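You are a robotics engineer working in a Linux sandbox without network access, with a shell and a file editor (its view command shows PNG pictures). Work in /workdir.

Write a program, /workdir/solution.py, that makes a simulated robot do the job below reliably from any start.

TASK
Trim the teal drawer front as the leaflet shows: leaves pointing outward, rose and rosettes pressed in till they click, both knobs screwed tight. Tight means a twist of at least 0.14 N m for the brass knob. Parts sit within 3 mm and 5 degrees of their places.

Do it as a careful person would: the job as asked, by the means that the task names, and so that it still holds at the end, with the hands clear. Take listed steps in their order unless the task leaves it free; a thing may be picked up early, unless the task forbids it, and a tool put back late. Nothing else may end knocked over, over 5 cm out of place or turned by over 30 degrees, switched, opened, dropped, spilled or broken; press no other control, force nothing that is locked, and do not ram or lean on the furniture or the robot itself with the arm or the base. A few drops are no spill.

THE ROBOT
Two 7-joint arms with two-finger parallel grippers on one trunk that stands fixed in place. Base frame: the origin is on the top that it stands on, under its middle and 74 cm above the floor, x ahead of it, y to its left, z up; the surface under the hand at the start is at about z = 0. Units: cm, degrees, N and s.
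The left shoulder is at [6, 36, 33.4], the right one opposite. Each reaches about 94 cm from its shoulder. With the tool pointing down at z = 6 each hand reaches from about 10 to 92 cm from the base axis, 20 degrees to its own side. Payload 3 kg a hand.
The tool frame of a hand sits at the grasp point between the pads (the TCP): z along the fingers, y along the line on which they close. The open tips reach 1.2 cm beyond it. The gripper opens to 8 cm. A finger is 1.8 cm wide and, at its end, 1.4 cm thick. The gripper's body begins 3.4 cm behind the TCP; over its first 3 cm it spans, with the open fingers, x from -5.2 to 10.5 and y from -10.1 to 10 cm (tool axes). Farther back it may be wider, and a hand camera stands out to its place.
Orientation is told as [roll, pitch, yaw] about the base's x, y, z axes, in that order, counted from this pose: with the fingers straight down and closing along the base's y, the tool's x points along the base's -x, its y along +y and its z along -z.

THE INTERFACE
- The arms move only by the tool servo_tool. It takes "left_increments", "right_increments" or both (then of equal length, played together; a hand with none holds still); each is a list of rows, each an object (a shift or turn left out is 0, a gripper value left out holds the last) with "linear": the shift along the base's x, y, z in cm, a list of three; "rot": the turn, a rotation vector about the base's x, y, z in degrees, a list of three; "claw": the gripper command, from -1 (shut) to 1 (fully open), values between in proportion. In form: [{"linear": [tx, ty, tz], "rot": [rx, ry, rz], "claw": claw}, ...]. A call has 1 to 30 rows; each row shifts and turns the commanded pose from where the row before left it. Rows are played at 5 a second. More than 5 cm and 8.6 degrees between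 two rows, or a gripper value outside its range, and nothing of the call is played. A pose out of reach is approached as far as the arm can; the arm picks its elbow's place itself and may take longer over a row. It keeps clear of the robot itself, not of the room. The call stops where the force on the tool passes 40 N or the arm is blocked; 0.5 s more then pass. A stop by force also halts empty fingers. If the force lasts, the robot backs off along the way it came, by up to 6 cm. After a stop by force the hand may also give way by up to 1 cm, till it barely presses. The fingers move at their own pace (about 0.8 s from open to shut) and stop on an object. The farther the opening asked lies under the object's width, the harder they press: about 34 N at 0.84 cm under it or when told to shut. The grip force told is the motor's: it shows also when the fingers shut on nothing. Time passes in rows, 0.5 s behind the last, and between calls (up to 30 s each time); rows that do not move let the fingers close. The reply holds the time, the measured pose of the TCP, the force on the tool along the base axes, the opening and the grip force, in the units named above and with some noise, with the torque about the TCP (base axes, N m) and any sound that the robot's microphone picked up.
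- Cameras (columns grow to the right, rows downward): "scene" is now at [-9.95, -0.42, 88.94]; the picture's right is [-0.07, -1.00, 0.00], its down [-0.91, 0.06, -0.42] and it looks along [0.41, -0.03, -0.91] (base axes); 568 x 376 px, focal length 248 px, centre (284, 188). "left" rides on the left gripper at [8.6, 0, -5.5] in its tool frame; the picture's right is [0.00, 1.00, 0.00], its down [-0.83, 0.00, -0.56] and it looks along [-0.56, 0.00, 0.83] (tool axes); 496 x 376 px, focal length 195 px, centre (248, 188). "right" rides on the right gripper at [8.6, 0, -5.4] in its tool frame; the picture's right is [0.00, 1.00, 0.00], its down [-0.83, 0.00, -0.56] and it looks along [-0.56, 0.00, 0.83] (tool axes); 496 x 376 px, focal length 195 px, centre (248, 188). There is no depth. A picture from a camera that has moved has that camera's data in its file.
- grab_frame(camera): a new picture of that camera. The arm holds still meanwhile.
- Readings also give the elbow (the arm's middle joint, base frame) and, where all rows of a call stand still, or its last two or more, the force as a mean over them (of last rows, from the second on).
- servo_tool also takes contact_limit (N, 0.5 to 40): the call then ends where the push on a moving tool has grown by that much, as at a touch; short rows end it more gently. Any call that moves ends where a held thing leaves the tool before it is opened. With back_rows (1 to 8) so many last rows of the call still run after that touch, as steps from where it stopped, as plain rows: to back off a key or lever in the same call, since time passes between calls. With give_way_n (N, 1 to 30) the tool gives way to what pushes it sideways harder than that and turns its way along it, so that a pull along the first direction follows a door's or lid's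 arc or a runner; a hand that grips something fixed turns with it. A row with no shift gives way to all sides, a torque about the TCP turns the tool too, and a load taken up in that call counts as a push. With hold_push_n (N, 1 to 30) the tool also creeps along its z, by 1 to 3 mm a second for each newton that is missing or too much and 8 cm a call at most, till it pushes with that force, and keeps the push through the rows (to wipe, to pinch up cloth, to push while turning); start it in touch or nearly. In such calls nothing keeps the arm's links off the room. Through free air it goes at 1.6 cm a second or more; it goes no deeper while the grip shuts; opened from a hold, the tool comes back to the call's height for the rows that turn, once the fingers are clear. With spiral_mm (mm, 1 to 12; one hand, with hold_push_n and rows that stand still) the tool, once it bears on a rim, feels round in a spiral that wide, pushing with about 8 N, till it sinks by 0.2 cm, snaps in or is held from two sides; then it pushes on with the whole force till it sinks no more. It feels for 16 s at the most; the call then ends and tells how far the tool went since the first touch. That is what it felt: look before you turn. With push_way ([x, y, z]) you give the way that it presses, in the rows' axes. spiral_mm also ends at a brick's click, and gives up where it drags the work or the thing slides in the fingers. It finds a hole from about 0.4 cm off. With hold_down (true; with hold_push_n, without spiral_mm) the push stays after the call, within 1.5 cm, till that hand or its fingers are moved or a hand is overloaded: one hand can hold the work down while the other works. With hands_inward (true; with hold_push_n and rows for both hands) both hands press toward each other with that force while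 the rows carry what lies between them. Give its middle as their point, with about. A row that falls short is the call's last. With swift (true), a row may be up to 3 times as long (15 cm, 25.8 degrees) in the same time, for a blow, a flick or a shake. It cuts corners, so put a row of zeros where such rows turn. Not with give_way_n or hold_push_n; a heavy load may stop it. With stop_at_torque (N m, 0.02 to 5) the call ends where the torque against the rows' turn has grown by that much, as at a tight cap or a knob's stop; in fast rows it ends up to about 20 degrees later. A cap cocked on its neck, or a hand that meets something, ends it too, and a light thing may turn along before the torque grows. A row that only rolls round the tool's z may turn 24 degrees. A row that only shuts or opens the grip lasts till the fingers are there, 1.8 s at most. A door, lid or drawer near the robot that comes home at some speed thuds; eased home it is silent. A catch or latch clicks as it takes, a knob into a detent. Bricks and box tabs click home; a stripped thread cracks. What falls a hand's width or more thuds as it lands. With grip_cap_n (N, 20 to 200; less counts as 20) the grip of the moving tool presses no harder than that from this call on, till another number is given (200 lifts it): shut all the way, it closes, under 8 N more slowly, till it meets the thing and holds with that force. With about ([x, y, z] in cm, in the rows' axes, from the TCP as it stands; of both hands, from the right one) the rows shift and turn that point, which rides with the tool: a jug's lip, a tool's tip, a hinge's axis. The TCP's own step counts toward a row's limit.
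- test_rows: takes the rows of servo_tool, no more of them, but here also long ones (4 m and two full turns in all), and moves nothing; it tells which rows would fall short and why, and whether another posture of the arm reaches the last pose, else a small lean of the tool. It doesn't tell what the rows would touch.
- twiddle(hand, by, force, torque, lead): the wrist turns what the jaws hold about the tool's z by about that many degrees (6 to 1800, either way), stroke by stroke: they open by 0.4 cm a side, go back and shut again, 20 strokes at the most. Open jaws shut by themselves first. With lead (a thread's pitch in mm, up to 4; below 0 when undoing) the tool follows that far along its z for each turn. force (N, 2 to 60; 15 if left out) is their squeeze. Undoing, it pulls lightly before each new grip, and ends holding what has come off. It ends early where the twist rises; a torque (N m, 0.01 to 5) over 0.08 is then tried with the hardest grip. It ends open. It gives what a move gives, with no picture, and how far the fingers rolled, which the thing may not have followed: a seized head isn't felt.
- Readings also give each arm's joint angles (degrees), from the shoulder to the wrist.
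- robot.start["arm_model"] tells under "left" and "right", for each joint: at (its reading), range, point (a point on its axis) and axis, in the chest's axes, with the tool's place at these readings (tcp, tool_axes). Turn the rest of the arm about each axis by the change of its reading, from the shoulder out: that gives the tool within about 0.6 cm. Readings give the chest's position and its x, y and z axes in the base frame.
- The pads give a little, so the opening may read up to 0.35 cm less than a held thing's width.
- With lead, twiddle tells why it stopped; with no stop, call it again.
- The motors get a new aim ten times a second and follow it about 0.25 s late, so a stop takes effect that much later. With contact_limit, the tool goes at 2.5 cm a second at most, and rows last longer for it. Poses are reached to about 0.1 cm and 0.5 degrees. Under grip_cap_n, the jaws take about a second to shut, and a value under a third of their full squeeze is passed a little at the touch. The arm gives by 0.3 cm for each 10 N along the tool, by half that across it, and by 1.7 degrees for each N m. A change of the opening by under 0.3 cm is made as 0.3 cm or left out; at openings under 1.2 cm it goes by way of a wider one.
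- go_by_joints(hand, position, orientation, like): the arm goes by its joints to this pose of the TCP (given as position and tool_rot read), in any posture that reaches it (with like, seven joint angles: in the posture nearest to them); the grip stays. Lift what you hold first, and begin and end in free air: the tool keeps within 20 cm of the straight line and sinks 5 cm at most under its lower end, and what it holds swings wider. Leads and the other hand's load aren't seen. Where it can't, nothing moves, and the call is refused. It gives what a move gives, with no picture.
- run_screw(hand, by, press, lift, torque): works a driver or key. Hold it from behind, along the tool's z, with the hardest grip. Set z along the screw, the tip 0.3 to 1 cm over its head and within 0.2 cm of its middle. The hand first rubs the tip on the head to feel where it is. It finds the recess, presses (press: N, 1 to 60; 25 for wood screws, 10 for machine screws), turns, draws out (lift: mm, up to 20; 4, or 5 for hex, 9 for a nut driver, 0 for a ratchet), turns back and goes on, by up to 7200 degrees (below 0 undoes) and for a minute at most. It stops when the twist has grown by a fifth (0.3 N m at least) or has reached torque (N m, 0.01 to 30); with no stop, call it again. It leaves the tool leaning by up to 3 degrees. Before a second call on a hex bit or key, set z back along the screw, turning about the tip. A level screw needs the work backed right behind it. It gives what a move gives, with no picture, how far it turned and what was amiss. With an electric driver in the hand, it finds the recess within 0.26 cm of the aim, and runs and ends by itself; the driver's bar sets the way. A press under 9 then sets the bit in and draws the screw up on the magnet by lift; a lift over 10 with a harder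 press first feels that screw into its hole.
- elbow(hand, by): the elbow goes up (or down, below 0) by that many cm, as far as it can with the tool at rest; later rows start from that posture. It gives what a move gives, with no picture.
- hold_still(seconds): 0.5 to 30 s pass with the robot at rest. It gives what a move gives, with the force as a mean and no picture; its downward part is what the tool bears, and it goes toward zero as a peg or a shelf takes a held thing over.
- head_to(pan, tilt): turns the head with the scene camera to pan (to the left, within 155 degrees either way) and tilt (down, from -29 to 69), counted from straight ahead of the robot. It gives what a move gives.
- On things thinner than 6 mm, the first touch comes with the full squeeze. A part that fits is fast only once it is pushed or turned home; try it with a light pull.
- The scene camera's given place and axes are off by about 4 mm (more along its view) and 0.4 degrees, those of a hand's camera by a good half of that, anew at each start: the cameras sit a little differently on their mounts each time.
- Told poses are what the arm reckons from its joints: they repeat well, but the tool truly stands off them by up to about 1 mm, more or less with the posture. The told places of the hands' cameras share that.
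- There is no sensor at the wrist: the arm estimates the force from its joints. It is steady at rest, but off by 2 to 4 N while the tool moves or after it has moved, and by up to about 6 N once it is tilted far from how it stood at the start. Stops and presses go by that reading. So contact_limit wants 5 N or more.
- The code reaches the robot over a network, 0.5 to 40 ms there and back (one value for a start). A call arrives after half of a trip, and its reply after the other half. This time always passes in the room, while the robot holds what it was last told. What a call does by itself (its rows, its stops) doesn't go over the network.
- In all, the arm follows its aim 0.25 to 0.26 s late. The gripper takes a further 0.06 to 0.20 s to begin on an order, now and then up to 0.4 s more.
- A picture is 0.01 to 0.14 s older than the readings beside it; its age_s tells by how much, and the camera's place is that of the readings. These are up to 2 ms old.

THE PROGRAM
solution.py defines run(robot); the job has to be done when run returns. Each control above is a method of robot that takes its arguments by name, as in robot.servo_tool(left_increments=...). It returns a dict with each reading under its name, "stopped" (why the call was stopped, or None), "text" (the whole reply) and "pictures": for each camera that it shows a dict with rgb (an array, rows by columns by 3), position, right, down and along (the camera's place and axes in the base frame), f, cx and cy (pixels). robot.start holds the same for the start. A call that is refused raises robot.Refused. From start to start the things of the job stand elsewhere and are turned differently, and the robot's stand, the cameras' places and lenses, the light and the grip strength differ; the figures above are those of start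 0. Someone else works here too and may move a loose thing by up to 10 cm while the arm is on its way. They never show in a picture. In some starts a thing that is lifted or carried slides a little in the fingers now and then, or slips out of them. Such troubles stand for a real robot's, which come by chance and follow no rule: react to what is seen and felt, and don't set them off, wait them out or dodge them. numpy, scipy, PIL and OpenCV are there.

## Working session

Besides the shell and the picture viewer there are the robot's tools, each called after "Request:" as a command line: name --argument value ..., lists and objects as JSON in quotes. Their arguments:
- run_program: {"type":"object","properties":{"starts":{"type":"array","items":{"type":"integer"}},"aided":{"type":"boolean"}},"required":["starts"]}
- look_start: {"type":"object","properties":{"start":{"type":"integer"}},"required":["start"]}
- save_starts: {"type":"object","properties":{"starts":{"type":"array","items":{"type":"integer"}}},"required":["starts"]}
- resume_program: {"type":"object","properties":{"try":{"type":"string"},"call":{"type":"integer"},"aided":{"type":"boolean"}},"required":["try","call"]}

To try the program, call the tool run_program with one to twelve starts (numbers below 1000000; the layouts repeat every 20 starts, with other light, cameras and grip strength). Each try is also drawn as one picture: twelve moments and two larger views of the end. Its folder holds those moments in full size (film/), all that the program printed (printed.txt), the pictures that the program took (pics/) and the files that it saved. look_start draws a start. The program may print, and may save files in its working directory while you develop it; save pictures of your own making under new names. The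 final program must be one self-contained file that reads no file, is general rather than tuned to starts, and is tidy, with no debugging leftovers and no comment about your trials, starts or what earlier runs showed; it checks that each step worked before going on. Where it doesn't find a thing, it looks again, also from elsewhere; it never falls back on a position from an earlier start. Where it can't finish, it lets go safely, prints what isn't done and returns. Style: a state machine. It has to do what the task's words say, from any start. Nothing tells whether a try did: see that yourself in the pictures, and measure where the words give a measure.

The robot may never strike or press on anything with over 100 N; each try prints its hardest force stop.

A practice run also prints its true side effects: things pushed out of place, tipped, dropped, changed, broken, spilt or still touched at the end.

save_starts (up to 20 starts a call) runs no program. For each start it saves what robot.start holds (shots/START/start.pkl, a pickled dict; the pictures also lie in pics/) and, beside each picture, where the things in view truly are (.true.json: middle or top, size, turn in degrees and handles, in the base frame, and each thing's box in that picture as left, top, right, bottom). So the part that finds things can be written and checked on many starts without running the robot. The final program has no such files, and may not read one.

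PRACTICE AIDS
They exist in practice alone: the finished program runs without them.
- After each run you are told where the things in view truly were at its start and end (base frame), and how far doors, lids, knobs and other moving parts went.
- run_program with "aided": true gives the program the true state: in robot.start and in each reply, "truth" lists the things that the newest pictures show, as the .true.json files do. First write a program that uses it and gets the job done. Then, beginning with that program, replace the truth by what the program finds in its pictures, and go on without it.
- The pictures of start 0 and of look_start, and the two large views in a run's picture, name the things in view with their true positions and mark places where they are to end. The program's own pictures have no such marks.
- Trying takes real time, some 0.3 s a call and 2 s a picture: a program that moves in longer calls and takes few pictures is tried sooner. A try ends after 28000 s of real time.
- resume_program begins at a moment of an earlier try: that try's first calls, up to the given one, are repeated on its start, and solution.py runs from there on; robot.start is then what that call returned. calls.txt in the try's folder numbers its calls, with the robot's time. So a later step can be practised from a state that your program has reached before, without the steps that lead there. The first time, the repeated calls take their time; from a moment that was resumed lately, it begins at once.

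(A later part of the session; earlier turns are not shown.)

```bash
cd /workdir && cat src/c_vision.py src/c2_parts.py
```

```text
# ---------------------------------------------------------------- seeing

def disc(diameter):
    size = 2 * int(diameter / 2) + 1
    return cv2.getStructuringElement(cv2.MORPH_ELLIPSE, (size, size))


def tints(rgb):
    """Colour measures that shade hardly changes: (warm like wood, green like the front, yellow like brass)."""
    red, green, blue = np.moveaxis(np.log(rgb + 3), -1, 0)
    return red - blue, green - red, green - blue


def camera_pose(picture):
    return Pose(np.array(picture['position'], float),
                np.array([picture['right'], picture['down'], picture['along']], float).T)


class View:
    """A picture with its camera, corrected by the mount's shift and turn."""

    def __init__(self, picture, mount=np.zeros(6)):
        self.picture = picture
        self.camera = camera_pose(picture) @ Pose(mount[:3], Rot.from_rotvec(mount[3:], degrees=True).as_matrix())
        self.focal = picture['f']
        self.centre = np.array([picture['cx'], picture['cy']]) - 0.5

    @property
    def rgb(self):
        return cv2.GaussianBlur(self.picture['rgb'].astype(np.float32), (0, 0), 0.6)

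    def project(self, points):
        local = (points - self.camera.p) @ self.camera.R
        return self.centre + self.focal * local[..., :2] / np.maximum(local[..., 2:], 1e-3)

    def cast(self, pixels, z):
        rays = np.insert((pixels - self.centre) / self.focal, 2, 1, axis=-1) @ self.camera.R.T
        return self.camera.p + rays * (z - self.camera.p[2]) / rays[..., 2:]

    def plan(self, middle, reach, cell, picture=None):
        """The level plane through middle as seen from above: values, the cells' places, and which are in view."""
        x, y = (np.arange(-r, r, cell) for r in np.broadcast_to(reach, 2))
        places = middle + np.stack(np.meshgrid(x, y, [0.0], indexing='ij'), -1)[:, :, 0]
        pixels = self.project(places).astype(np.float32)
        seen = ((pixels >= 0) & (pixels <= 2 * self.centre)).all(-1)
        picture = self.rgb if picture is None else picture
        return cv2.remap(picture, pixels, None, cv2.INTER_LINEAR, borderMode=cv2.BORDER_REPLICATE), places, seen


def blobs(mask):
    count, labels, boxes, _ = cv2.connectedComponentsWithStats(mask.astype(np.uint8))
    for label in range(1, count):
        left, top, wide, high, _ = boxes[label]
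        yield np.argwhere(labels[top:top + high, left:left + wide] == label) + [top, left]


def footprint(points):
    """Middle, length, width and heading of the smallest rectangle round points on a level plane."""
    middle, (a, b), angle = cv2.minAreaRect(points[:, :2].astype(np.float32))
    return np.array([*middle, points[0, 2]]), max(a, b), min(a, b), angle if a >= b else angle + 90


def find_front(view):
    """Rough pose of the drawer front, whose y runs along its length, or None."""
    cell = 0.25
    rgb, places, seen = view.plan(np.array([40, 0, FRONT_HEIGHT]), (35, 60), cell)
    green = np.where(seen & (rgb.max(-1) > 25), tints(rgb)[1], 0)
    for level in (0.22, 0.16, 0.3, 0.1):
        for cells in blobs(cv2.morphologyEx((green > level).astype(np.uint8), cv2.MORPH_OPEN, disc(5))):
            middle, length, width, heading = footprint(places[tuple(cells.T)])
            if np.abs([width, length] - FRONT_SIZE).max() < 2.5 and len(cells) * cell ** 2 > 0.6 * length * width:
                return Pose.upright(middle, wrap(heading - 90, 180))
    return None


def find_holes(view, middle, reach, in_front):
    """Middles of the pin holes that lie fully in view round middle, in the teal front or else in wood."""
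    cell = 0.05
    rgb, places, seen = view.plan(middle, reach, cell)
    light = cv2.GaussianBlur(rgb.sum(-1), (0, 0), 1)
    dark = 1 - light / np.maximum(cv2.morphologyEx(light, cv2.MORPH_CLOSE, np.ones((25, 25))), 1)
    warm, green, _ = tints(cv2.GaussianBlur(rgb, (0, 0), 1.5))
    ground = seen & (dark < 0.2) & (green > 0.12 if in_front else warm > 0.3)
    offsets = np.argwhere(disc(25)) - 12
    rim = np.linalg.norm(offsets, axis=1) > 10.5
    holes = []
    for cells in blobs(dark > 0.22):
        around = np.round(cells.mean(0)).astype(int) + offsets
        if not 50 < len(cells) < 330 or around.min() < 0 or (around.max(0) >= dark.shape).any():
            continue
        around = tuple(around.T)
        spread = np.sqrt(np.linalg.eigvalsh(np.cov(cells.T)))
        if spread[0] > 0.62 * spread[1] and ground[around][rim].mean() > 0.93:
            weight = np.clip(dark[around] / dark[around].max() - 0.25, 0, 0.35)
            holes.append(weight @ places[around] / weight.sum())
    return np.reshape(holes, (-1, 3))


def match_holes(holes, front, slack):
    """Pairs (holes seen, their places on the front) that agree best, for a front up to slack away."""
    pattern = np.insert(HOLES, 2, 0, axis=1)
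    offsets = holes[:, None] - front(pattern)
    shifts = offsets[np.linalg.norm(offsets, axis=2) < slack]
    best = np.empty((0, 2), int)
    for shift in sorted(shifts, key=np.linalg.norm):
        pairs = np.argwhere(np.linalg.norm(offsets - shift, axis=2) < 0.25 + 0.25 * slack)
        best = pairs if len(pairs) > len(best) else best
    return holes[best[:, 0]], pattern[best[:, 1]]


def calibrate(pictures, front, level=None):
    """Camera mount and front's pose from pictures of the hole pattern; level is the front's height, if felt."""
    sights = []
    for picture in pictures:
        view = View(picture)
        holes, pattern = match_holes(find_holes(view, front.p, 22, True), front, 2.5)
        if len(holes) < 6:
            raise Trouble('the holes of the front are not in view')
        sights.append((picture, view.project(holes), pattern))

    def misfit(x):
        mount, pose, sways = x[:6], Pose.upright(x[6:9], x[9]), x[10:].reshape(-1, 3)
        errors = [(View(picture, mount).project(pose(pattern) + sway) - pixels).ravel() / 0.25
                  for (picture, pixels, pattern), sway in zip(sights, sways)]
        felt = 0 if level is None else (x[8] - level) / 0.01
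        return np.concatenate(errors + [mount / 0.3, sways.ravel() / 0.03, [felt]])

    x = np.r_[np.zeros(6), front.p, front.yaw, np.zeros(3 * len(sights))]
    x = least_squares(misfit, least_squares(misfit, x).x, loss='soft_l1').x
    if np.median(np.abs(misfit(x))) > 3:
        raise Trouble('the pictures of the front do not agree')
    return x[:6], Pose.upright(x[6:9], x[9])


def track_front(view, front, near):
    """The front's pose corrected by the holes in view, most exactly near a point; None without holes."""
    holes, pattern = match_holes(find_holes(view, front.p, 20, True), front, 0.8)
    if not len(holes):
        return None
    errors = (holes - front(pattern))[:, :2]
    trust = 1 / (0.015 + 0.003 * np.linalg.norm(holes - near, axis=1))

    def misfit(x):
        moved = nudged(front, np.array([x[0], x[1], 0, 0, 0, x[2]]))
        return np.r_[((holes - moved(pattern))[:, :2] * trust[:, None]).ravel(), x / [0.3, 0.3, 0.25]]

    x = least_squares(misfit, np.zeros(3), loss='soft_l1').x
    return nudged(front, np.array([x[0], x[1], 0, 0, 0, x[2]]))


def contrast(view, kind, on_front):
    """A picture whose value rises from a part of this kind to the ground beside it."""
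    warm, green, yellow = tints(view.rgb)
    if on_front:
        return -0.25 * warm if kind is KNOB else 0.7 * green
    return -0.6 * yellow if kind is KNOB else warm


def outline(view, kind, pose):
    """A part's outline in a view: its points in the part's frame, their pixels, and outward normals there."""
    projected = [view.project(pose(piece)).astype(np.float32) for piece in kind.pieces]
    hulls = [cv2.convexHull(pixels, returnPoints=False)[:, 0] for pixels in projected]
    points, normals = [], []
    for piece, pixels, hull in zip(kind.pieces, projected, hulls):
        for a, b in zip(hull, np.roll(hull, -1)):
            edge = pixels[b] - pixels[a]
            length = np.linalg.norm(edge)
            count = int(np.clip(length / 2 + 0.5, 1, 60))
            points.append(piece[a] + np.outer((np.arange(count) + 0.5) / count, piece[b] - piece[a]))
            normals.append(np.tile(edge[::-1] * [1, -1] / length, (count, 1)))
    points, normals = np.vstack(points), np.vstack(normals)
    pixels = view.project(pose(points))
    shown = ((pixels > 3) & (pixels < 2 * view.centre - 3)).all(1)
    for corners, hull in zip(projected, hulls):
        shown &= [cv2.pointPolygonTest(corners[hull], floats(p), False) < 0 for p in pixels + normals]
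    return points[shown], pixels[shown], normals[shown]


def nudged(pose, by):
    """The pose after a shift and a turn (six numbers) in its own frame."""
    return pose @ Pose(by[:3], Rot.from_rotvec(by[3:], degrees=True).as_matrix())


def fit_outline(view, kind, pose, picture, freedoms, slack):
    """Moves a part's pose, within the freedoms of nudged, till its outline lies on edges up to slack away.

    Returns the pose and the share of the outline that the picture bears out.
    """
    scale = view.focal / np.linalg.norm(pose.p - view.camera.p)
    basis = np.diag([0.01, 0.01, 0.01, 0.1, 0.1, 0.1])[list(freedoms)]
    for reach in np.maximum(np.array([1, 1, 0.5, 0.25, 0, 0]) * slack * scale, 2.5):
        points, pixels, normals = outline(view, kind, pose)
        if len(points) < 12:
            return pose, 0.0
        steps = np.arange(-reach - 1.5, reach + 1.6, 0.25)
        spots = (pixels[:, None] + steps[:, None] * normals[:, None]).astype(np.float32)
        profiles = cv2.remap(picture, spots, None, cv2.INTER_LINEAR, borderMode=cv2.BORDER_REPLICATE)
        rises = profiles[:, 12:] - profiles[:, :-12]
        offsets = steps[6:-6][np.argmax(rises * (1 - 0.3 * (steps[6:-6] / reach) ** 2), axis=1)]
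        strength = np.clip(rises.max(1) / 0.06 - 1, 0, 1)
        slopes = np.array([((view.project(nudged(pose, b)(points)) - pixels) * normals).sum(1) for b in basis]).T
        slopes = np.column_stack([slopes, np.ones(len(points))])
        x = np.zeros(slopes.shape[1])
        for spread in np.linspace(reach, 0.7, 6):
            weights = strength / (1 + ((offsets - slopes @ x) / spread) ** 2) ** 2
            stiffness = np.diag(np.r_[np.full(len(basis), 0.002), 0.2 * len(points)])
            x = np.linalg.solve((slopes.T * weights) @ slopes + stiffness, slopes.T @ (weights * offsets))
        pose = nudged(pose, x[:-1] @ basis)
    return pose, float(np.mean(strength * (np.abs(offsets - slopes @ x) < 1.3)))


def fit_standing(view, kind, pose, picture, slack=0.6):
    return fit_outline(view, kind, pose, picture, (0, 1) if kind.round else (0, 1, 5), slack)


def guess_parts(view, kinds, middle, picture, levels, waist):
    """Rough parts from the patches of picture, at any of these levels, that have the size of one of the kinds."""
    cell, guesses = 0.1, []
    values, places, seen = view.plan(middle + waist * UP, 20, cell, picture)
    values = np.where(seen, cv2.GaussianBlur(values, (0, 0), 1), -9)
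    for level in levels:
        mask = cv2.morphologyEx((values < level).astype(np.uint8), cv2.MORPH_CLOSE, disc(7))
        for cells in blobs(cv2.morphologyEx(mask, cv2.MORPH_OPEN, disc(5))):
            centre, length, width, heading = footprint(places[tuple(cells.T)])
            for kind in kinds:
                excess = np.array([length - kind.length, width - kind.width])
                if excess.min() > -0.7 and excess.max() < 1.2 and len(cells) * cell ** 2 > 0.5 * length * width:
                    guesses += [(np.abs(excess).sum(), Part(kind, Pose.upright(centre - waist * UP, heading + turn)))
                                for turn in ((0, 180) if kind is LEAF else (0,))]
    kept = []
    for _, part in sorted(guesses, key=lambda guess: guess[0]):
        if not any(part.kind is other.kind and np.linalg.norm(part.pose.p - other.pose.p) < 0.4
                   and (part.kind is not LEAF or abs(wrap(part.pose.yaw - other.pose.yaw)) < 90) for other in kept):
            kept.append(part)
    return kept


def find_parts(view, middle):
    """The parts that stand on wood round middle, at its height."""
    found = []
    for kinds, levels, waist, enough in (((KNOB,), np.arange(-0.5, -0.25, 0.03), 2.5, 0.55),
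                                         (CAST_KINDS, np.arange(0.02, 0.62, 0.035), 0.8, 0.7)):
        picture = contrast(view, kinds[0], False)
        for guess in guess_parts(view, kinds, middle, picture, levels, waist):
            pose, share = fit_standing(view, guess.kind, guess.pose, picture)
            if share > enough:
                found.append((share + 0.02 * guess.kind.length, Part(guess.kind, pose)))
    parts = []
    for _, part in sorted(found, key=lambda fit: -fit[0]):
        if all(other.distance(part.pose.p)[0] > 0.3 for other in parts):
            parts.append(part)
    return parts
```

```bash
cd /workdir && cat src/e_job.py dev/dbg.py dev/mk.sh dev/mkx.sh dev/stats.py
```

```text
# ---------------------------------------------------------------- the job

CARRY_HEIGHT = 5.0
JAW_ROOM = 1.3
KNOB_TORQUE = 0.2
UNDERSIDE = np.array([(x, y, -3.4) for x in np.arange(-5, 10.6, 1.55) for y in np.arange(-10, 10.1, 1.25)
                      if min(abs(x), abs(y)) <= 2.5])


def crowding(tool, kind, others, floor):
    """By how much the hand, opened for a part of this kind, comes too near other parts or the floor."""
    inner = (kind.width + JAW_ROOM) / 2
    fingers = tool(mirrored(*[(x, inner + y, FINGERTIP) for x in (-0.9, 0, 0.9) for y in (0, 0.8, 1.6)]))
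    body = tool(UNDERSIDE)
    worst = floor + 0.8 - body[:, 2].min()
    for other in others:
        top = other.pose.p[2] + other.kind.height
        for points, margin in ((fingers, 0.3), (body, 0.6)):
            worst = max(worst, (margin - np.maximum(other.distance(points), points[:, 2] - top)).max())
    return max(worst, 0)


@dataclass
class Plan:
    """How one part gets to its seat: by which arm, and with the tool in which pose in the part's frame."""
    arm: Arm
    part: Part
    seat: Pose
    grip: Pose


class Job:
    """The state machine. Each state is a method that returns the next state, or None at the end."""

    def __init__(self, robot):
        self.link = Link(robot)
        self.arms = [Arm(self.link, side) for side in HANDS]
        self.front = None
        self.todo = [Part(kind, Pose.upright((x, y, 0), yaw)) for kind, x, y, yaw in LEAFLET]
        self.done = []
        self.stock = []
        self.plan = self.held = None

    def run(self):
        state = self.locate
        while state:
            state = state()

    # ---- helpers

    def rest_pose(self, arm):
        return Pose(np.array([42.0, 48 * arm.sign, 30]), TOOL_DOWN)

    def travel(self, arm, hover, work=None):
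        for other in self.arms:
            if other is not arm:
                self.park(other)
        arm.travel(hover, work or hover.raised(-1), self.front)

    def park(self, arm):
        if not arm.parked:
            arm.travel(self.rest_pose(arm), self.rest_pose(arm), self.front)
            arm.parked = True

    def above(self, tool, foot):
        """The tool raised till a part whose foot is at that height clears everything."""
        return tool.raised(self.front.p[2] + CARRY_HEIGHT - foot.p[2])

    def placed(self):
        return [Part(part.kind, self.front @ part.pose) for part in self.done]

    def plans(self, arm, part, target, lean):
        """Ways to take a part to its target with the hand leaning so, the likeliest first."""
        kind = part.kind
        outward = part.pose.p - arm.chain.shoulder
        away = np.degrees(np.arctan2(outward[1], outward[0])) + 180 - part.pose.yaw
        yaws = away + np.array([0, 20, -20, 45, -45, 80, -80, 120, -120, 180]) if kind.round else (180, 0)
        for yaw in yaws:
            for along in kind.grips:
                grip = Pose(np.array([along, 0, kind.grip_height + 0.011 * lean]), tool_frame(yaw, lean))
                for turn in (0, 180) if kind in (LONG, SHORT) else (0,):
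                    yield Plan(arm, part, target.pose @ Pose.upright((0, 0, 0), turn), grip)

    def cost(self, plan):
        total = 0
        others = [part for part in self.stock if part is not plan.part] + self.placed()
        for foot in (plan.part.pose, self.front @ plan.seat):
            tool = foot @ plan.grip
            total += 30 * crowding(tool, plan.part.kind, others, self.front.p[2])
            stations = total < 30 and plan.arm.chain.stations(self.above(tool, foot), tool)
            if not stations:
                return np.inf
            total += stations[0][0]
        return total

    # ---- states

    def locate(self):
        self.front = find_front(View(self.link.robot.start['pictures']['scene']))
        for arm in self.arms:
            arm.move(self.rest_pose(arm), 3)
            arm.parked = True
        return self.calibrate

    def calibrate(self):
        for arm in self.arms:
            pictures = []
            for place, yaw in (((4, 0, 14), 0), ((0, -2 * arm.sign, 11), -90 * arm.sign), ((-3, 0, 12), 180)):
                self.travel(arm, self.front @ Pose(np.array(place, float), tool_frame(yaw)))
                pictures.append(arm.look()[0].picture)
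            _, self.front = calibrate(pictures, self.front)
            touch = self.front @ Pose(np.array([3, 0, FINGERTIP]), tool_frame(180))
            arm.jaws(2)
            arm.move(touch.raised(1), 1.5)
            arm.move(touch.raised(-1), 0.1, contact_limit=6)
            level = arm.pose.p[2] - FINGERTIP
            arm.move(touch.raised(7))
            arm.mount, self.front = calibrate(pictures, self.front, level)
            note('MOUNT', arm.side, *arm.mount.round(3), *self.front.p.round(3), round(self.front.yaw, 3))
            arm.jaws(8)
            self.travel(arm, self.front @ Pose(np.array([6, 31 * arm.sign, 15.0]), tool_frame(0, -25)))
            self.stock += find_parts(arm.look()[0], self.front((2, 31 * arm.sign, -TRAY_DEPTH)))
        for part in self.stock:
            if part.kind.round:
                part.pose = Pose(part.pose.p, self.front.R)
        return self.choose

    def choose(self):
        if not self.todo:
            return self.finish
        target, best = self.todo[0], (np.inf, None)
        for lean in (0, 8, 14):
            for part in sorted((part for part in self.stock if part.kind is target.kind), key=lambda p: -p.pose.p[0]):
                arm = self.arms[int(self.front.inverse()(part.pose.p)[1] < 0)]
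                for plan in self.plans(arm, part, target, lean):
                    cost = self.cost(plan) + 0.15 * lean
                    best = (cost, plan) if cost < best[0] else best
                    if best[0] < 1.5 + 0.2 * lean:
                        break
                else:
                    continue
                break
            if best[0] < 3 + 0.2 * lean:
                break
        self.plan = best[1]
        TAG[0] = target.kind.name.split()[0] + str(len(self.done))
        note('PLAN', TAG[0], round(best[0], 1), 'lean', lean, self.plan.part.pose.p.round(2), self.plan.grip.p, round(self.plan.grip.yaw))
        return self.approach

    def approach(self):
        arm, part, grip = self.plan.arm, self.plan.part, self.plan.grip
        arm.jaws(part.kind.width + JAW_ROOM)
        self.travel(arm, self.above(part.pose @ grip, part.pose), part.pose @ grip)
        view, _ = arm.look()
        pose, share = fit_standing(view, part.kind, part.pose, contrast(view, part.kind, False))
        note('HOVER', (pose.p - part.pose.p).round(2), round(pose.yaw, 1), round(share, 2))
        if share < 0.4:
            raise Trouble(f'the {part.kind.name} is not where it was')
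        part.pose = pose
        return self.grasp

    def grasp(self):
        arm, part, grip = self.plan.arm, self.plan.part, self.plan.grip
        tool = part.pose @ grip
        arm.settle(tool.raised(part.kind.height - grip.p[2] + FINGERTIP + 0.3))
        reply = arm.move(tool, 0.4, contact_limit=10)
        arm.settle(tool)
        self.at_grip = arm.pose
        gap = arm.jaws(0)
        self.at_grip = arm.pose
        if abs(gap - part.kind.width + 0.15) > 0.4:
            raise Trouble(f'the fingers missed the {part.kind.name}')
        return self.lift

    def lift(self):
        arm, part, grip = self.plan.arm, self.plan.part, self.plan.grip
        kind = part.kind
        arm.move(self.at_grip.raised(1.2), 0.3)
        hover = self.above(self.at_grip, part.pose)
        arm.move(hover)
        if kind in (LONG, SHORT):
            arm.move(hover.shifted(2.2 * hover.R[:, 1]))
        view, tool = arm.look()
        holes = find_holes(view, part.pose.p, kind.length / 2 + 1.5, False)
        self.held = self.at_grip.inverse() @ part.pose
        note('HELD by outline', self.held.p.round(3), 'holes', self.at_grip.inverse()(holes).round(3).tolist())
        pins = part.pose(kind.pin_roots)
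        shifts = [(hole - pin) @ part.pose.R for hole in holes for pin in pins if np.linalg.norm(hole - pin) < 0.35]
        nominal = grip.inverse()
        offset = (self.held.p - nominal.p) @ nominal.R
        if shifts:
            offset += np.mean(shifts, axis=0)
        self.held = nominal @ Pose.upright(offset, 0)
        self.held.p[1] = 0
        arm.load = self.held(kind.body[::3] - kind.pin_length * UP)
        self.stock.remove(part)
        return self.carry

    def carry(self):
        arm, kind = self.plan.arm, self.plan.part.kind
        seat = self.front @ self.plan.seat
        tool = seat @ self.held.inverse()
        hover = self.above(tool, seat)
        self.travel(arm, hover.shifted(2.2 * hover.R[:, 1] * (kind in (LONG, SHORT))), tool)
        view, tool = arm.look()
        front = track_front(view, self.front, seat.p)
        pose, share = fit_outline(view, kind, tool @ self.held, contrast(view, kind, True), (0, 1) if kind.round else (0, 1, 5), 0.4)
        d = (tool @ self.held).inverse() @ pose
        note('AIM front', front and (front.p.round(3), round(front.yaw, 2)), 'held', self.held.p.round(3), 'seen', d.p.round(3), round(d.yaw, 1), round(share, 2), truth(kind, pose.p))
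        DATA.append(dict(tag='p%03d_%s' % (COUNT[0], TAG[0]), kind=kind.name, mount=arm.mount, tool=(tool.p, tool.R), held=(self.held.p, self.held.R), front=(self.front.p, self.front.R)))
        self.front = front or self.front
        return self.insert

    def insert(self):
        arm, kind = self.plan.arm, self.plan.part.kind
        seat = self.front @ self.plan.seat
        goal = seat @ self.held.inverse()
        arm.move(self.above(goal, seat))
        arm.settle(goal.raised(kind.pin_length + 0.25))
        arm.move(goal.raised(-0.3), 0.1, contact_limit=6)
        left = arm.pose.p - goal.p
        note('INSERT', left.round(2))
        if left[2] > kind.pin_length - 0.12:
            arm.servo([{}] * 3, hold_push_n=10, spiral_mm=4, push_way=[0, 0, -1])
            note('SPIRAL', (arm.pose.p - goal.p).round(2))
        if kind.fixing == 'click':
            arm.servo([{}] * 10, hold_push_n=28, push_way=[0, 0, -1])
            note('PRESS', (arm.pose.p - goal.p).round(2))
        if kind.fixing == 'screw':
            for _ in range(3):
                reply = self.link.call('twiddle', hand=arm.side, by=1800, lead=1.0, torque=KNOB_TORQUE)
                if 'torque asked' in reply['text']:
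                    break
            note('SCREW', (arm.pose.p - goal.p).round(2))
        return self.release

    def release(self):
        arm, kind = self.plan.arm, self.plan.part.kind
        seat = self.front @ self.plan.seat
        arm.jaws(kind.width + 1.0)
        arm.load = np.empty((0, 3))
        arm.move(arm.pose.raised(CARRY_HEIGHT))
        view, _ = arm.look()
        front = track_front(view, self.front, seat.p)
        self.front = front or self.front
        seat = self.front @ self.plan.seat
        pose, share = fit_standing(view, kind, seat, contrast(view, kind, True))
        d = seat.inverse() @ pose
        note('CHECK', d.p.round(2), round(d.yaw, 1), round(share, 2), truth(kind, pose.p))
        self.done.append(self.todo.pop(0))
        return self.choose

    def finish(self):
        for arm in self.arms:
            self.park(arm)


def run(robot):
    Job(robot).run()


# ---- development hooks
import pickle, time
_call = Link.call
LOG = open('log.txt', 'w')
def note(*a):
    print(*a, file=LOG, flush=True)
TAG = ['start']; COUNT = [0, 0]; TRUTH = [None]
def _logged(self, control, **k):
    try:
        r = _call(self, control, **k)
    except self.robot.Refused as e:
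        note('   REFUSED', control, e, np.round(k.get('position', 0), 1), np.round(k.get('like', 0))); raise
    COUNT[1] += 1
    if control == 'grab_frame':
        COUNT[0] += 1; name = 'p%03d_%s' % (COUNT[0], TAG[0]); TRUTH[0] = r.get('truth')
        pickle.dump(dict(r, last={a: b for a, b in self.reading.items() if a != 'pictures'}), open(name + '.pkl', 'wb')); note(COUNT[1], '  picture', name)
    else:
        h = k.get('hand') or ('left' if 'left_increments' in k else 'right')
        extra = ' | '.join(l for l in r['text'].split('\n') if not l.startswith(('left', 'right', 'chest', 'head', 'clock')))
        extra = extra.replace("the force on the tool changed by as much as was asked; the commanded pose now lies on the row's line, as far along as the tool got", 'TOUCH')
        note(COUNT[1], '%6.1f' % r['clock'], control[:5], h[0], *r[h + '_position'], '|', *r[h + '_tool_rot'], 'F', *r[h + '_contact_force'], 'g', r[h + '_finger_gap'], r[h + '_finger_force'],
             [round(a) for a in r[h + '_joint angles']] if control == 'go_by_joints' else '', {a: b for a, b in k.items() if a not in ('hand', 'position', 'orientation', 'like') and 'increments' not in a} or '', extra)
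    return r
Link.call = _logged
DATA = []
def truth(kind, near):
    T = [t for t in TRUTH[0] or [] if kind.name.split()[0] in t['name'] and (kind.name != 'rose' or 'rosette' not in t['name'])]
    if not T: return ''
    t = min(T, key=lambda t: np.linalg.norm(np.array(t['centre']) - near))
    return 'TRUTH', t['centre'], t['yaw'], t['tilt'], t['foot_top_z']
_run = run
def run(robot):
    try: _run(robot)
    finally: pickle.dump(DATA, open('data.pkl', 'wb'))
cd /workdir; cat src/a_head.py src/a2_parts.py src/b_kin.py src/c_vision.py src/c2_parts.py src/d_arm.py src/e_job.py > solution.py
[ "$1" = clean ] || cat dev/dbg.py $2 >> solution.py
python3 -c "import ast;ast.parse(open('/workdir/solution.py').read())"
cd /workdir; cat src/a_head.py src/a2_parts.py src/b_kin.py src/c_vision.py src/c2_parts.py src/d_arm.py src/e_job.py dev/dbg.py "$@" > solution.py
python3 -c "import ast;ast.parse(open('/workdir/solution.py').read())"


def _stats_run(self):
    state = self.locate
    while state:
        try:
            state = state()
        except Trouble as e:
            note('TROUBLE', state.__name__, TAG[0], e)
            if state.__name__ in ('locate', 'calibrate', 'finish'): return
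            arm = self.plan.arm
            self.link.call('hold_still', seconds=1.5)
            arm.look()
            self.link.picture('scene')
            for t in TRUTH[0] or []:
                if self.plan.part.kind.name.split()[0] in t['name']: note('   T', t['name'], t['centre'], t['yaw'], t['tilt'], t['foot_top_z'])
            arm.jaws(6); arm.load = np.empty((0, 3))
            arm.move(arm.pose.raised(max(0.1, 10 - arm.pose.p[2])))
            try:
                self.park(arm)
            except Trouble as e:
                note('TROUBLE park', e)
            self.link.picture('scene')
            for t in TRUTH[0] or []:
                if self.plan.part.kind.name.split()[0] in t['name']: note('   T2', t['name'], t['centre'], t['yaw'], t['tilt'], t['foot_top_z'])
            if self.plan.part in self.stock: self.stock.remove(self.plan.part)
            self.todo.pop(0)
            state = self.choose
Job.run = _stats_run
_call2 = Link.call
def _no_twiddle(self, control, **k):
    if control == 'twiddle': return {'text': 'torque asked'}
    return _call2(self, control, **k)
Link.call = _no_twiddle
```

```bash
cd /workdir && cat dev/dry.py dev/exp2.py dev/lib.py dev/show.py; ls runs; nproc; free -g
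```

```text
"""Dry run of solution.py on a fake robot that only moves (no physics, no pictures)."""
import pickle,sys,os,numpy as np
os.makedirs('/tmp/dry',exist_ok=True); os.chdir('/tmp/dry')
G={'__name__':'x'}; exec(open('/workdir/solution.py').read(),G); globals().update({k:v for k,v in G.items() if k not in ('__name__',)})
class Fake:
    class Refused(Exception): pass
    def __init__(s,n):
        s.start=pickle.load(open(f'/workdir/shots/{n}/start.pkl','rb')); s.r=dict(s.start,stopped=None,text='')
        s.C={h:Chain(s.start['arm_model'][h],np.array(s.start['chest position'])) for h in HANDS}
    def put(s,h,q):
        p=s.C[h].forward(q)[0]; s.r=dict(s.r); s.r[h+'_joint angles']=list(q); s.r[h+'_position']=list(p.p.round(2)); s.r[h+'_tool_rot']=list(Rot.from_matrix(p.R@TOOL_DOWN).as_euler('xyz',degrees=True).round(1)); return s.r
    def go_by_joints(s,hand,position,orientation,like): return s.put(hand,np.array(like))
    def servo_tool(s,**k):
        h='left' if 'left_increments' in k else 'right'; q=np.array(s.r[h+'_joint angles'],float)
        for row in k[h+'_increments']:
            p=s.C[h].forward(q)[0]; g=Pose(p.p+row.get('linear',0),Rot.from_rotvec(row.get('rot',[0,0,0]),degrees=True).as_matrix()@p.R)
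            q2=s.C[h].solve(g,q); q=q if q2 is None else q2
        return s.put(h,q)
    def grab_frame(s,camera): return dict(pictures=s.start['pictures'])
G['run'](Fake(sys.argv[1]))
def aim(z, y):
    z = np.array(z, float); z /= np.linalg.norm(z); y = np.array(y, float); y -= (y @ z) * z; y /= np.linalg.norm(y)
    return np.array([np.cross(y, z), y, z]).T
def run(robot):
    link = Link(robot); L, R = arms = [Arm(link, s) for s in HANDS]
    front = find_front(View(robot.start['pictures']['scene']))
    for a, b in (arms, arms[::-1]): a.chain.obstacles = [MAST] + b.chain.limbs(b.rest_posture)
    for a in arms:
        a.move(a.rest, 3); a.chain.bench = Bench(front)
    link.picture('scene')
    def go(a, pose, back=0):
        b = L if a is R else R
        a.chain.obstacles = [MAST] + b.chain.limbs(b.posture)
        a.travel(pose @ Pose(np.array([0, 0, -back]), np.eye(3)), pose)
    TAG[0] = 'hand'
    t = np.radians(34)
    go(L, Pose(np.array([42., 24, 31]), aim([0, -np.cos(t), -np.sin(t)], [1, 0, 0])))
    for yaw in (0, 90, 180):
        go(R, Pose(np.array([42., -10, 20]), tool_frame(yaw))); L.look()
    for y in ([1, 0, 0], [0, 0, 1]):
        go(R, Pose(np.array([42., -5, 22]), aim([0, 1, 0], y))); L.look()
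    TAG[0] = 'meet'
    R.jaws(3); L.jaws(5)
    go(L, Pose(np.array([42., -5, 22]), aim([0, -1, 0], [-1, 0, 0.1])), 10)
    L.look(); R.look()
    for d in (3, 1, 0, -1):
        L.move(Pose(np.array([42., -5 + d, 22]), aim([0, -1, 0], [-1, 0, 0.1])), 0.4, contact_limit=8, may_stop=True)
    L.look(); R.look(); link.picture('scene')
    L.move(Pose(np.array([42., 10, 22]), aim([0, -1, 0], [-1, 0, 0.1])), 2)
    # crossed at right angles, as for a moulding on its side
    P = Pose(np.array([42., 0, 22]), Rot.from_euler('x', -45, degrees=True).as_matrix())
    R.jaws(1.4); L.jaws(3)
    go(L, P @ Pose(np.array([12., 0, 8]), aim([0, 0, -1], [0, -1, 0])))
    go(R, P @ Pose(np.array([-3.1, 0, 0.5]), aim([0, 1, 0], [0, 0, 1])))
    for x in (12, 9, 7, 5, 4, 3, 2, 1):
        r = L.move(P @ Pose(np.array([x, 0, 1.3]), aim([0, 0, -1], [0, -1, 0])), 0.4, contact_limit=8, may_stop=True)
        note('AT', P.inverse()(L.pose.p).round(2))
        if r['stopped']: break
    L.look(); R.look(); link.picture('scene')
import pickle,glob,time,sys
for _f in ('a_head','a2_parts','b_kin','c_vision','c2_parts'): exec(open(f'/workdir/src/{_f}.py').read())
def PK(f): return pickle.load(open(f,'rb'))
def PIC(f): return list(PK(f)['pictures'].values())[0]
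SLOTS={LEAF:[(9.6,28.5),(9.6,23.5)],LONG:[(2.5,38.5),(2.5,33.5)],SHORT:[(-1.5,28.5),(-1.5,23.5)],ROSE:[(2,-31)],ROSETTE:[(-5.5,-24),(-5.5,-31),(-5.5,-38),(2,-24)],KNOB:[(9.5,-24),(9.5,-31)]}
def overlay(v,kind,pose,size=300,margin=1.25):
    pts,px,n=outline(v,kind,pose); c=(px.max(0)+px.min(0))/2; r=max(np.ptp(px,axis=0).max()/2*margin+4,20); s=size/2/r
    M=np.array([[-s,0,size/2+s*c[0]],[0,-s,size/2+s*c[1]]])
    im=cv2.warpAffine(np.clip((v.picture['rgb'][...,::-1]/255.)**.75*255,0,255).astype(np.uint8),M,(size,size),flags=cv2.INTER_CUBIC)
    for p in px@M[:,:2].T+M[:,2]: cv2.circle(im,(int(p[0]+.5),int(p[1]+.5)),1,(0,0,255),-1)
    return im
def sheet(ims,cols,out='v/a.png'):
    ims=list(ims)
    while len(ims)%cols: ims.append(ims[0]*0)
    cv2.imwrite(out,np.vstack([np.hstack(ims[i:i+cols]) for i in range(0,len(ims),cols)]))
KINDS=CAST_KINDS+(KNOB,)
import sys,pickle,cv2,numpy as np,glob,os
# show.py out.png scale cols rot files...
out,sc,cols,rot=sys.argv[1],float(sys.argv[2]),int(sys.argv[3]),int(sys.argv[4])
ims=[]
for f in sys.argv[5:]:
    if f.endswith('.pkl'):
        o=pickle.load(open(f,'rb')); im=list(o['pictures'].values())[0]['rgb'][...,::-1]
    else: im=cv2.imread(f)
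    if rot: im=im[::-1,::-1]
    im=cv2.resize(np.ascontiguousarray(im),None,fx=sc,fy=sc,interpolation=cv2.INTER_CUBIC)
    cv2.putText(im,os.path.basename(f)[:-4],(5,16),0,.55,(0,0,255),1)
    ims.append(im)
H=max(i.shape[0] for i in ims);W=max(i.shape[1] for i in ims)
ims=[np.pad(i,((0,H-i.shape[0]),(0,W-i.shape[1]),(0,0))) for i in ims]
while len(ims)%cols: ims.append(ims[0]*0)
cv2.imwrite(out,np.vstack([np.hstack(ims[i:i+cols]) for i in range(0,len(ims),cols)]))
002_start2
003_start7
004_start7
005_start0
006_start0
007_start0
008_start0
009_start0
010_start0
011_start1
011_start4
012_start11
012_start13
012_start15
012_start16
012_start19
012_start2
012_start3
012_start5
012_start8
013_start0
013_start7
014_start20
014_start21
014_start22
014_start23
014_start24
014_start25
014_start26
014_start27
014_start28
014_start29
014_start30
014_start31
015_start7
016_start7
017_start7
2
               total        used        free      shared  buff/cache   available
Mem:               3           0           3           0           0           3
Swap:              0           0           0
```

View /workdir/start0/pics/000_scene.png

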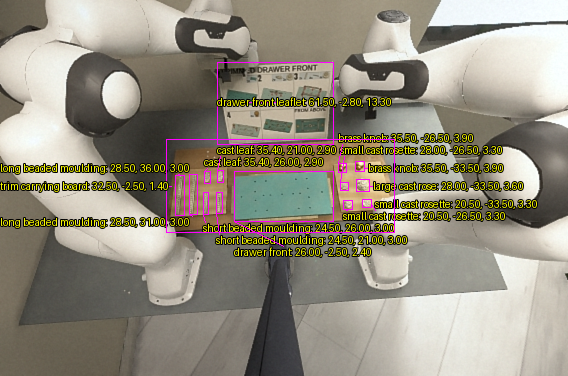

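```bash
cd /workdir && ls runs/014_start21 | head -70; ls v | head -50; sed -n 1,60p runs/014_start21/log.txt | cut -c1-220
```

```text
calls.txt
data.pkl
film
film.png
log.txt
p001_start.pkl
p002_start.pkl
p003_start.pkl
p004_start.pkl
p005_start.pkl
p006_start.pkl
p007_start.pkl
p008_start.pkl
p009_rose0.pkl
p010_rose0.pkl
p011_rose0.pkl
p012_rose0.pkl
p013_leaf1.pkl
p014_leaf1.pkl
p015_leaf1.pkl
p016_leaf1.pkl
p017_leaf2.pkl
p018_leaf2.pkl
p019_leaf2.pkl
p020_leaf2.pkl
p021_rosette3.pkl
p022_rosette3.pkl
p023_rosette3.pkl
p024_rosette3.pkl
p025_rosette4.pkl
p026_rosette4.pkl
p027_rosette4.pkl
p028_rosette4.pkl
p029_rosette5.pkl
p030_rosette5.pkl
p031_rosette5.pkl
p032_rosette5.pkl
p033_rosette6.pkl
p034_rosette6.pkl
p035_rosette6.pkl
p036_rosette6.pkl
p037_long7.pkl
p038_long7.pkl
p039_long7.pkl
p040_long7.pkl
p041_long8.pkl
p042_long8.pkl
p043_long8.pkl
p044_long8.pkl
p045_short9.pkl
p046_short9.pkl
p047_short9.pkl
p048_short9.pkl
p049_short10.pkl
p050_short10.pkl
p051_short10.pkl
p052_short10.pkl
p053_knob11.pkl
p054_knob11.pkl
p055_knob11.pkl
p056_knob11.pkl
p057_knob12.pkl
p058_knob12.pkl
p059_knob12.pkl
p060_knob12.pkl
pics
printed.txt
solution.py
a.png
b.png
c.png
scenes0.png
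scenes1.png
1    3.6 servo l 42.08 48.02 30.08 | -0.2 0.0 0.0 F 1.6 4.2 -0.5 g 8.0 0.0   
2    4.7 servo r 42.05 -48.03 30.0 | 0.1 0.2 0.2 F 0.5 0.3 0.4 g 8.0 0.0   
3    7.0 go_by l 47.37 20.72 25.19 | 3.5 -1.8 0.3 F 1.0 3.8 -2.9 g 8.0 0.0 [23, -12, -2, 145, -6, 47, 26]  
4    8.7 go_by l 29.8 -6.7 17.32 | -0.1 0.0 -0.1 F 0.5 3.2 0.3 g 8.0 0.1 [40, 5, 20, 139, -3, 36, 63]  
5   picture p001_start
6   12.1 go_by l 25.86 -8.76 14.32 | 0.2 -0.1 -90.1 F 1.6 2.4 -0.2 g 8.0 0.1 [36, 10, 29, 140, -10, 32, -17]  
7   picture p002_start
8   14.8 go_by l 22.89 -6.72 15.32 | -0.3 0.0 -180.0 F 1.4 3.1 -0.1 g 8.0 0.1 [-2, 10, 68, 145, -17, 33, -99]  
9   picture p003_start
10   16.4 servo l 22.88 -6.73 15.31 | -0.3 0.0 -179.9 F 1.3 3.1 -0.2 g 1.98 0.0   
11   18.5 servo l 28.91 -7.54 5.47 | 0.2 -0.1 -179.9 F 1.4 3.1 -0.5 g 1.98 0.0   
12   21.6 servo l 28.95 -7.38 4.53 | 0.2 0.0 -179.9 F 2.3 2.9 0.3 g 1.98 0.0  {'contact_limit': 6} stopped in row 13 (left hand): TOUCH
13   23.5 servo l 28.93 -7.46 11.38 | -0.2 0.2 -179.5 F 1.9 3.4 -0.3 g 1.98 0.0   
MOUNT left -0.112 0.197 0.074 -0.021 0.022 0.003 25.953 -7.437 3.33 0.224
14   25.0 servo l 28.96 -7.46 11.39 | 0.0 0.1 -179.6 F 2.1 3.6 -0.2 g 8.0 0.0   
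15   28.3 go_by l 31.83 23.56 18.37 | -0.1 24.8 0.0 F 0.9 3.3 -1.7 g 8.0 0.1 [19, -17, 2, 159, 10, 62, 14]  
16   picture p004_start
17   30.5 go_by l 42.0 47.99 29.98 | -0.3 -0.2 -0.2 F 1.7 2.3 -1.2 g 8.0 0.1 [-18, -28, -1, 152, 0, 56, -18]  
18   32.9 go_by r 29.98 -7.45 17.3 | -0.1 0.0 0.1 F 1.4 -0.4 1.1 g 8.0 0.1 [47, -13, 4, 160, 1, 32, 49]  
19   picture p005_start
20   35.6 go_by r 25.93 -5.45 14.31 | 0.1 0.2 90.4 F 1.0 -0.8 -0.2 g 8.0 0.1 [56, -9, 1, 162, 0, 26, -34]  
21   picture p006_start
22   38.1 go_by r 22.91 -7.41 15.36 | -0.1 -0.1 -179.8 F 1.1 0.6 0.1 g 8.0 0.2 [90, -19, -36, 167, -22, 30, -106]  
23   picture p007_start
24   39.7 servo r 22.93 -7.41 15.35 | -0.1 -0.1 -179.9 F 1.0 0.7 0.1 g 2.03 0.2   
25   41.8 servo r 29.07 -7.55 5.83 | 0.0 0.0 -179.8 F 0.6 0.4 -0.5 g 2.03 0.0   
26   45.5 servo r 29.01 -7.53 4.5 | 0.0 0.0 -179.8 F 0.2 0.8 1.0 g 2.04 0.0  {'contact_limit': 6} stopped in row 16 (right hand): TOUCH
27   47.6 servo r 29.03 -7.51 11.85 | 0.1 0.2 -179.8 F 0.5 0.1 -0.7 g 2.03 0.1   
MOUNT right 0.008 -0.094 0.376 -0.206 0.173 0.097 26.037 -7.516 3.3 0.293
28   49.2 servo r 29.05 -7.5 11.86 | 0.1 0.1 -179.4 F 0.3 0.5 -0.6 g 8.0 0.0   
29   52.8 go_by r 32.16 -38.46 18.33 | 0.1 24.9 0.4 F 0.0 0.5 -1.3 g 8.0 0.0 [-4, -20, -1, 162, -2, 63, -3]  
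30   picture p008_start
PLAN rose0 1.0 lean 0 [ 28.11 -38.49   2.7 ] [0.  0.  1.4] -7
31   54.3 servo r 32.17 -38.44 18.32 | 0.1 24.9 0.5 F 0.1 0.5 -1.1 g 5.9 0.0   
32   56.9 go_by r 44.43 -40.66 13.87 | -20.1 18.8 77.9 F 0.5 1.0 0.2 g 5.9 0.1 [18, -5, -27, 160, -79, 22, -16]  
33   59.4 go_by r 28.05 -38.48 9.68 | 0.0 -0.2 173.7 F 0.4 0.5 0.1 g 5.9 0.0 [48, 9, -63, 158, -156, -20, -31]  
34   picture p009_rose0
HOVER [ 0.02 -0.06  0.  ] 0.3 0.95
35   60.8 servo r 28.2 -38.65 6.7 | 0.2 0.1 173.2 F 0.6 -0.1 0.4 g 5.9 0.1   
36   61.5 servo r 28.21 -38.55 6.6 | -0.1 0.2 173.6 F 0.6 0.4 -0.4 g 5.9 0.1   
37   62.2 servo r 28.1 -38.52 6.62 | -0.1 0.2 173.6 F 1.0 0.6 -0.3 g 5.9 0.1   
38   64.2 servo r 28.1 -38.48 4.14 | 0.1 0.0 173.6 F 1.0 0.4 0.4 g 5.9 0.1  {'contact_limit': 10} 
39   64.9 servo r 28.18 -38.6 4.15 | 0.0 0.0 173.6 F 0.9 0.2 0.6 g 5.9 0.0   
40   65.6 servo r 28.08 -38.59 4.03 | 0.0 0.0 173.6 F 1.3 -0.1 0.7 g 5.9 0.0   
41   66.3 servo r 28.11 -38.51 4.15 | 0.0 0.0 173.6 F 1.3 0.2 0.7 g 5.9 0.0   
42   67.9 servo r 28.12 -38.49 4.13 | 0.0 0.0 173.6 F 1.4 0.0 1.1 g 4.38 28.6   
43   69.4 servo r 28.17 -38.53 5.31 | 0.0 0.0 173.6 F -0.3 -0.5 -1.2 g 4.38 28.8   
44   70.9 servo r 28.07 -38.53 9.68 | 0.0 0.0 173.6 F 1.5 0.5 -0.7 g 4.38 29.1   
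45   picture p010_rose0
HELD by outline [0.016 0.061 1.43 ] holes [[0.096, 0.049, 1.43]]
46   72.4 go_by r 39.48 -29.99 11.47 | -5.9 13.7 174.6 F -0.7 -0.1 0.1 g 4.38 28.8 [42, 7, -46, 151, -132, -14, -44]  
   REFUSED go_by_joints it found no way there; nothing moved [35.9 -3.1 15.1] [   8.   -0.   38.  156.  -18.   10. -109.]
   REFUSED go_by_joints it found no way there; nothing moved [ 42.8 -12.1  14.4] [ 25.   4.  -4. 154. -75.  -2. -76.]
47   73.8 go_by r 42.32 -19.8 12.74 | -11.2 18.5 172.9 F 0.0 -0.6 -0.3 g 4.38 29.1 [32, 5, -24, 152, -103, -8, -61]  
48   75.1 go_by r 42.82 -12.08 14.4 | -12.8 19.9 171.0 F 0.3 0.1 -1.0 g 4.38 29.2 [28, 4, -7, 154, -75, -2, -77]  
49   77.2 go_by r 35.86 -3.09 15.08 | -9.2 11.3 171.8 F 1.4 0.9 -0.1 g 4.38 28.7 [36, 0, 10, 156, -20, 10, -108]  
50   79.1 go_by r 25.94 -7.5 9.76 | 0.0 0.0 173.7 F 0.1 0.1 0.8 g 4.38 29.1 [8, -2, 48, 165, 4, 16, -122]  
51   picture p011_rose0
AIM front (array([26.001, -7.466,  3.3  ]), 0.35) held [0.096 0.    1.43 ] seen [-0.175  0.041  0.   ] -0.0 0.42 ('TRUTH', [26.0, -7.5, 9.2], -90.0, 0, [7.5, 10.9])
52   79.9 servo r 25.93 -7.51 9.73 | 0.0 0.1 173.3 F 0.1 0.2 0.3 g 4.38 29.3   
```

```bash
cd /workdir && python3 dev/show.py v/a.png 1.5 2 0 runs/014_start21/p004_start.pkl runs/014_start21/p008_start.pkl runs/014_start21/p001_start.pkl runs/014_start21/p060_knob12.pkl
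```

```text
(no output)
```

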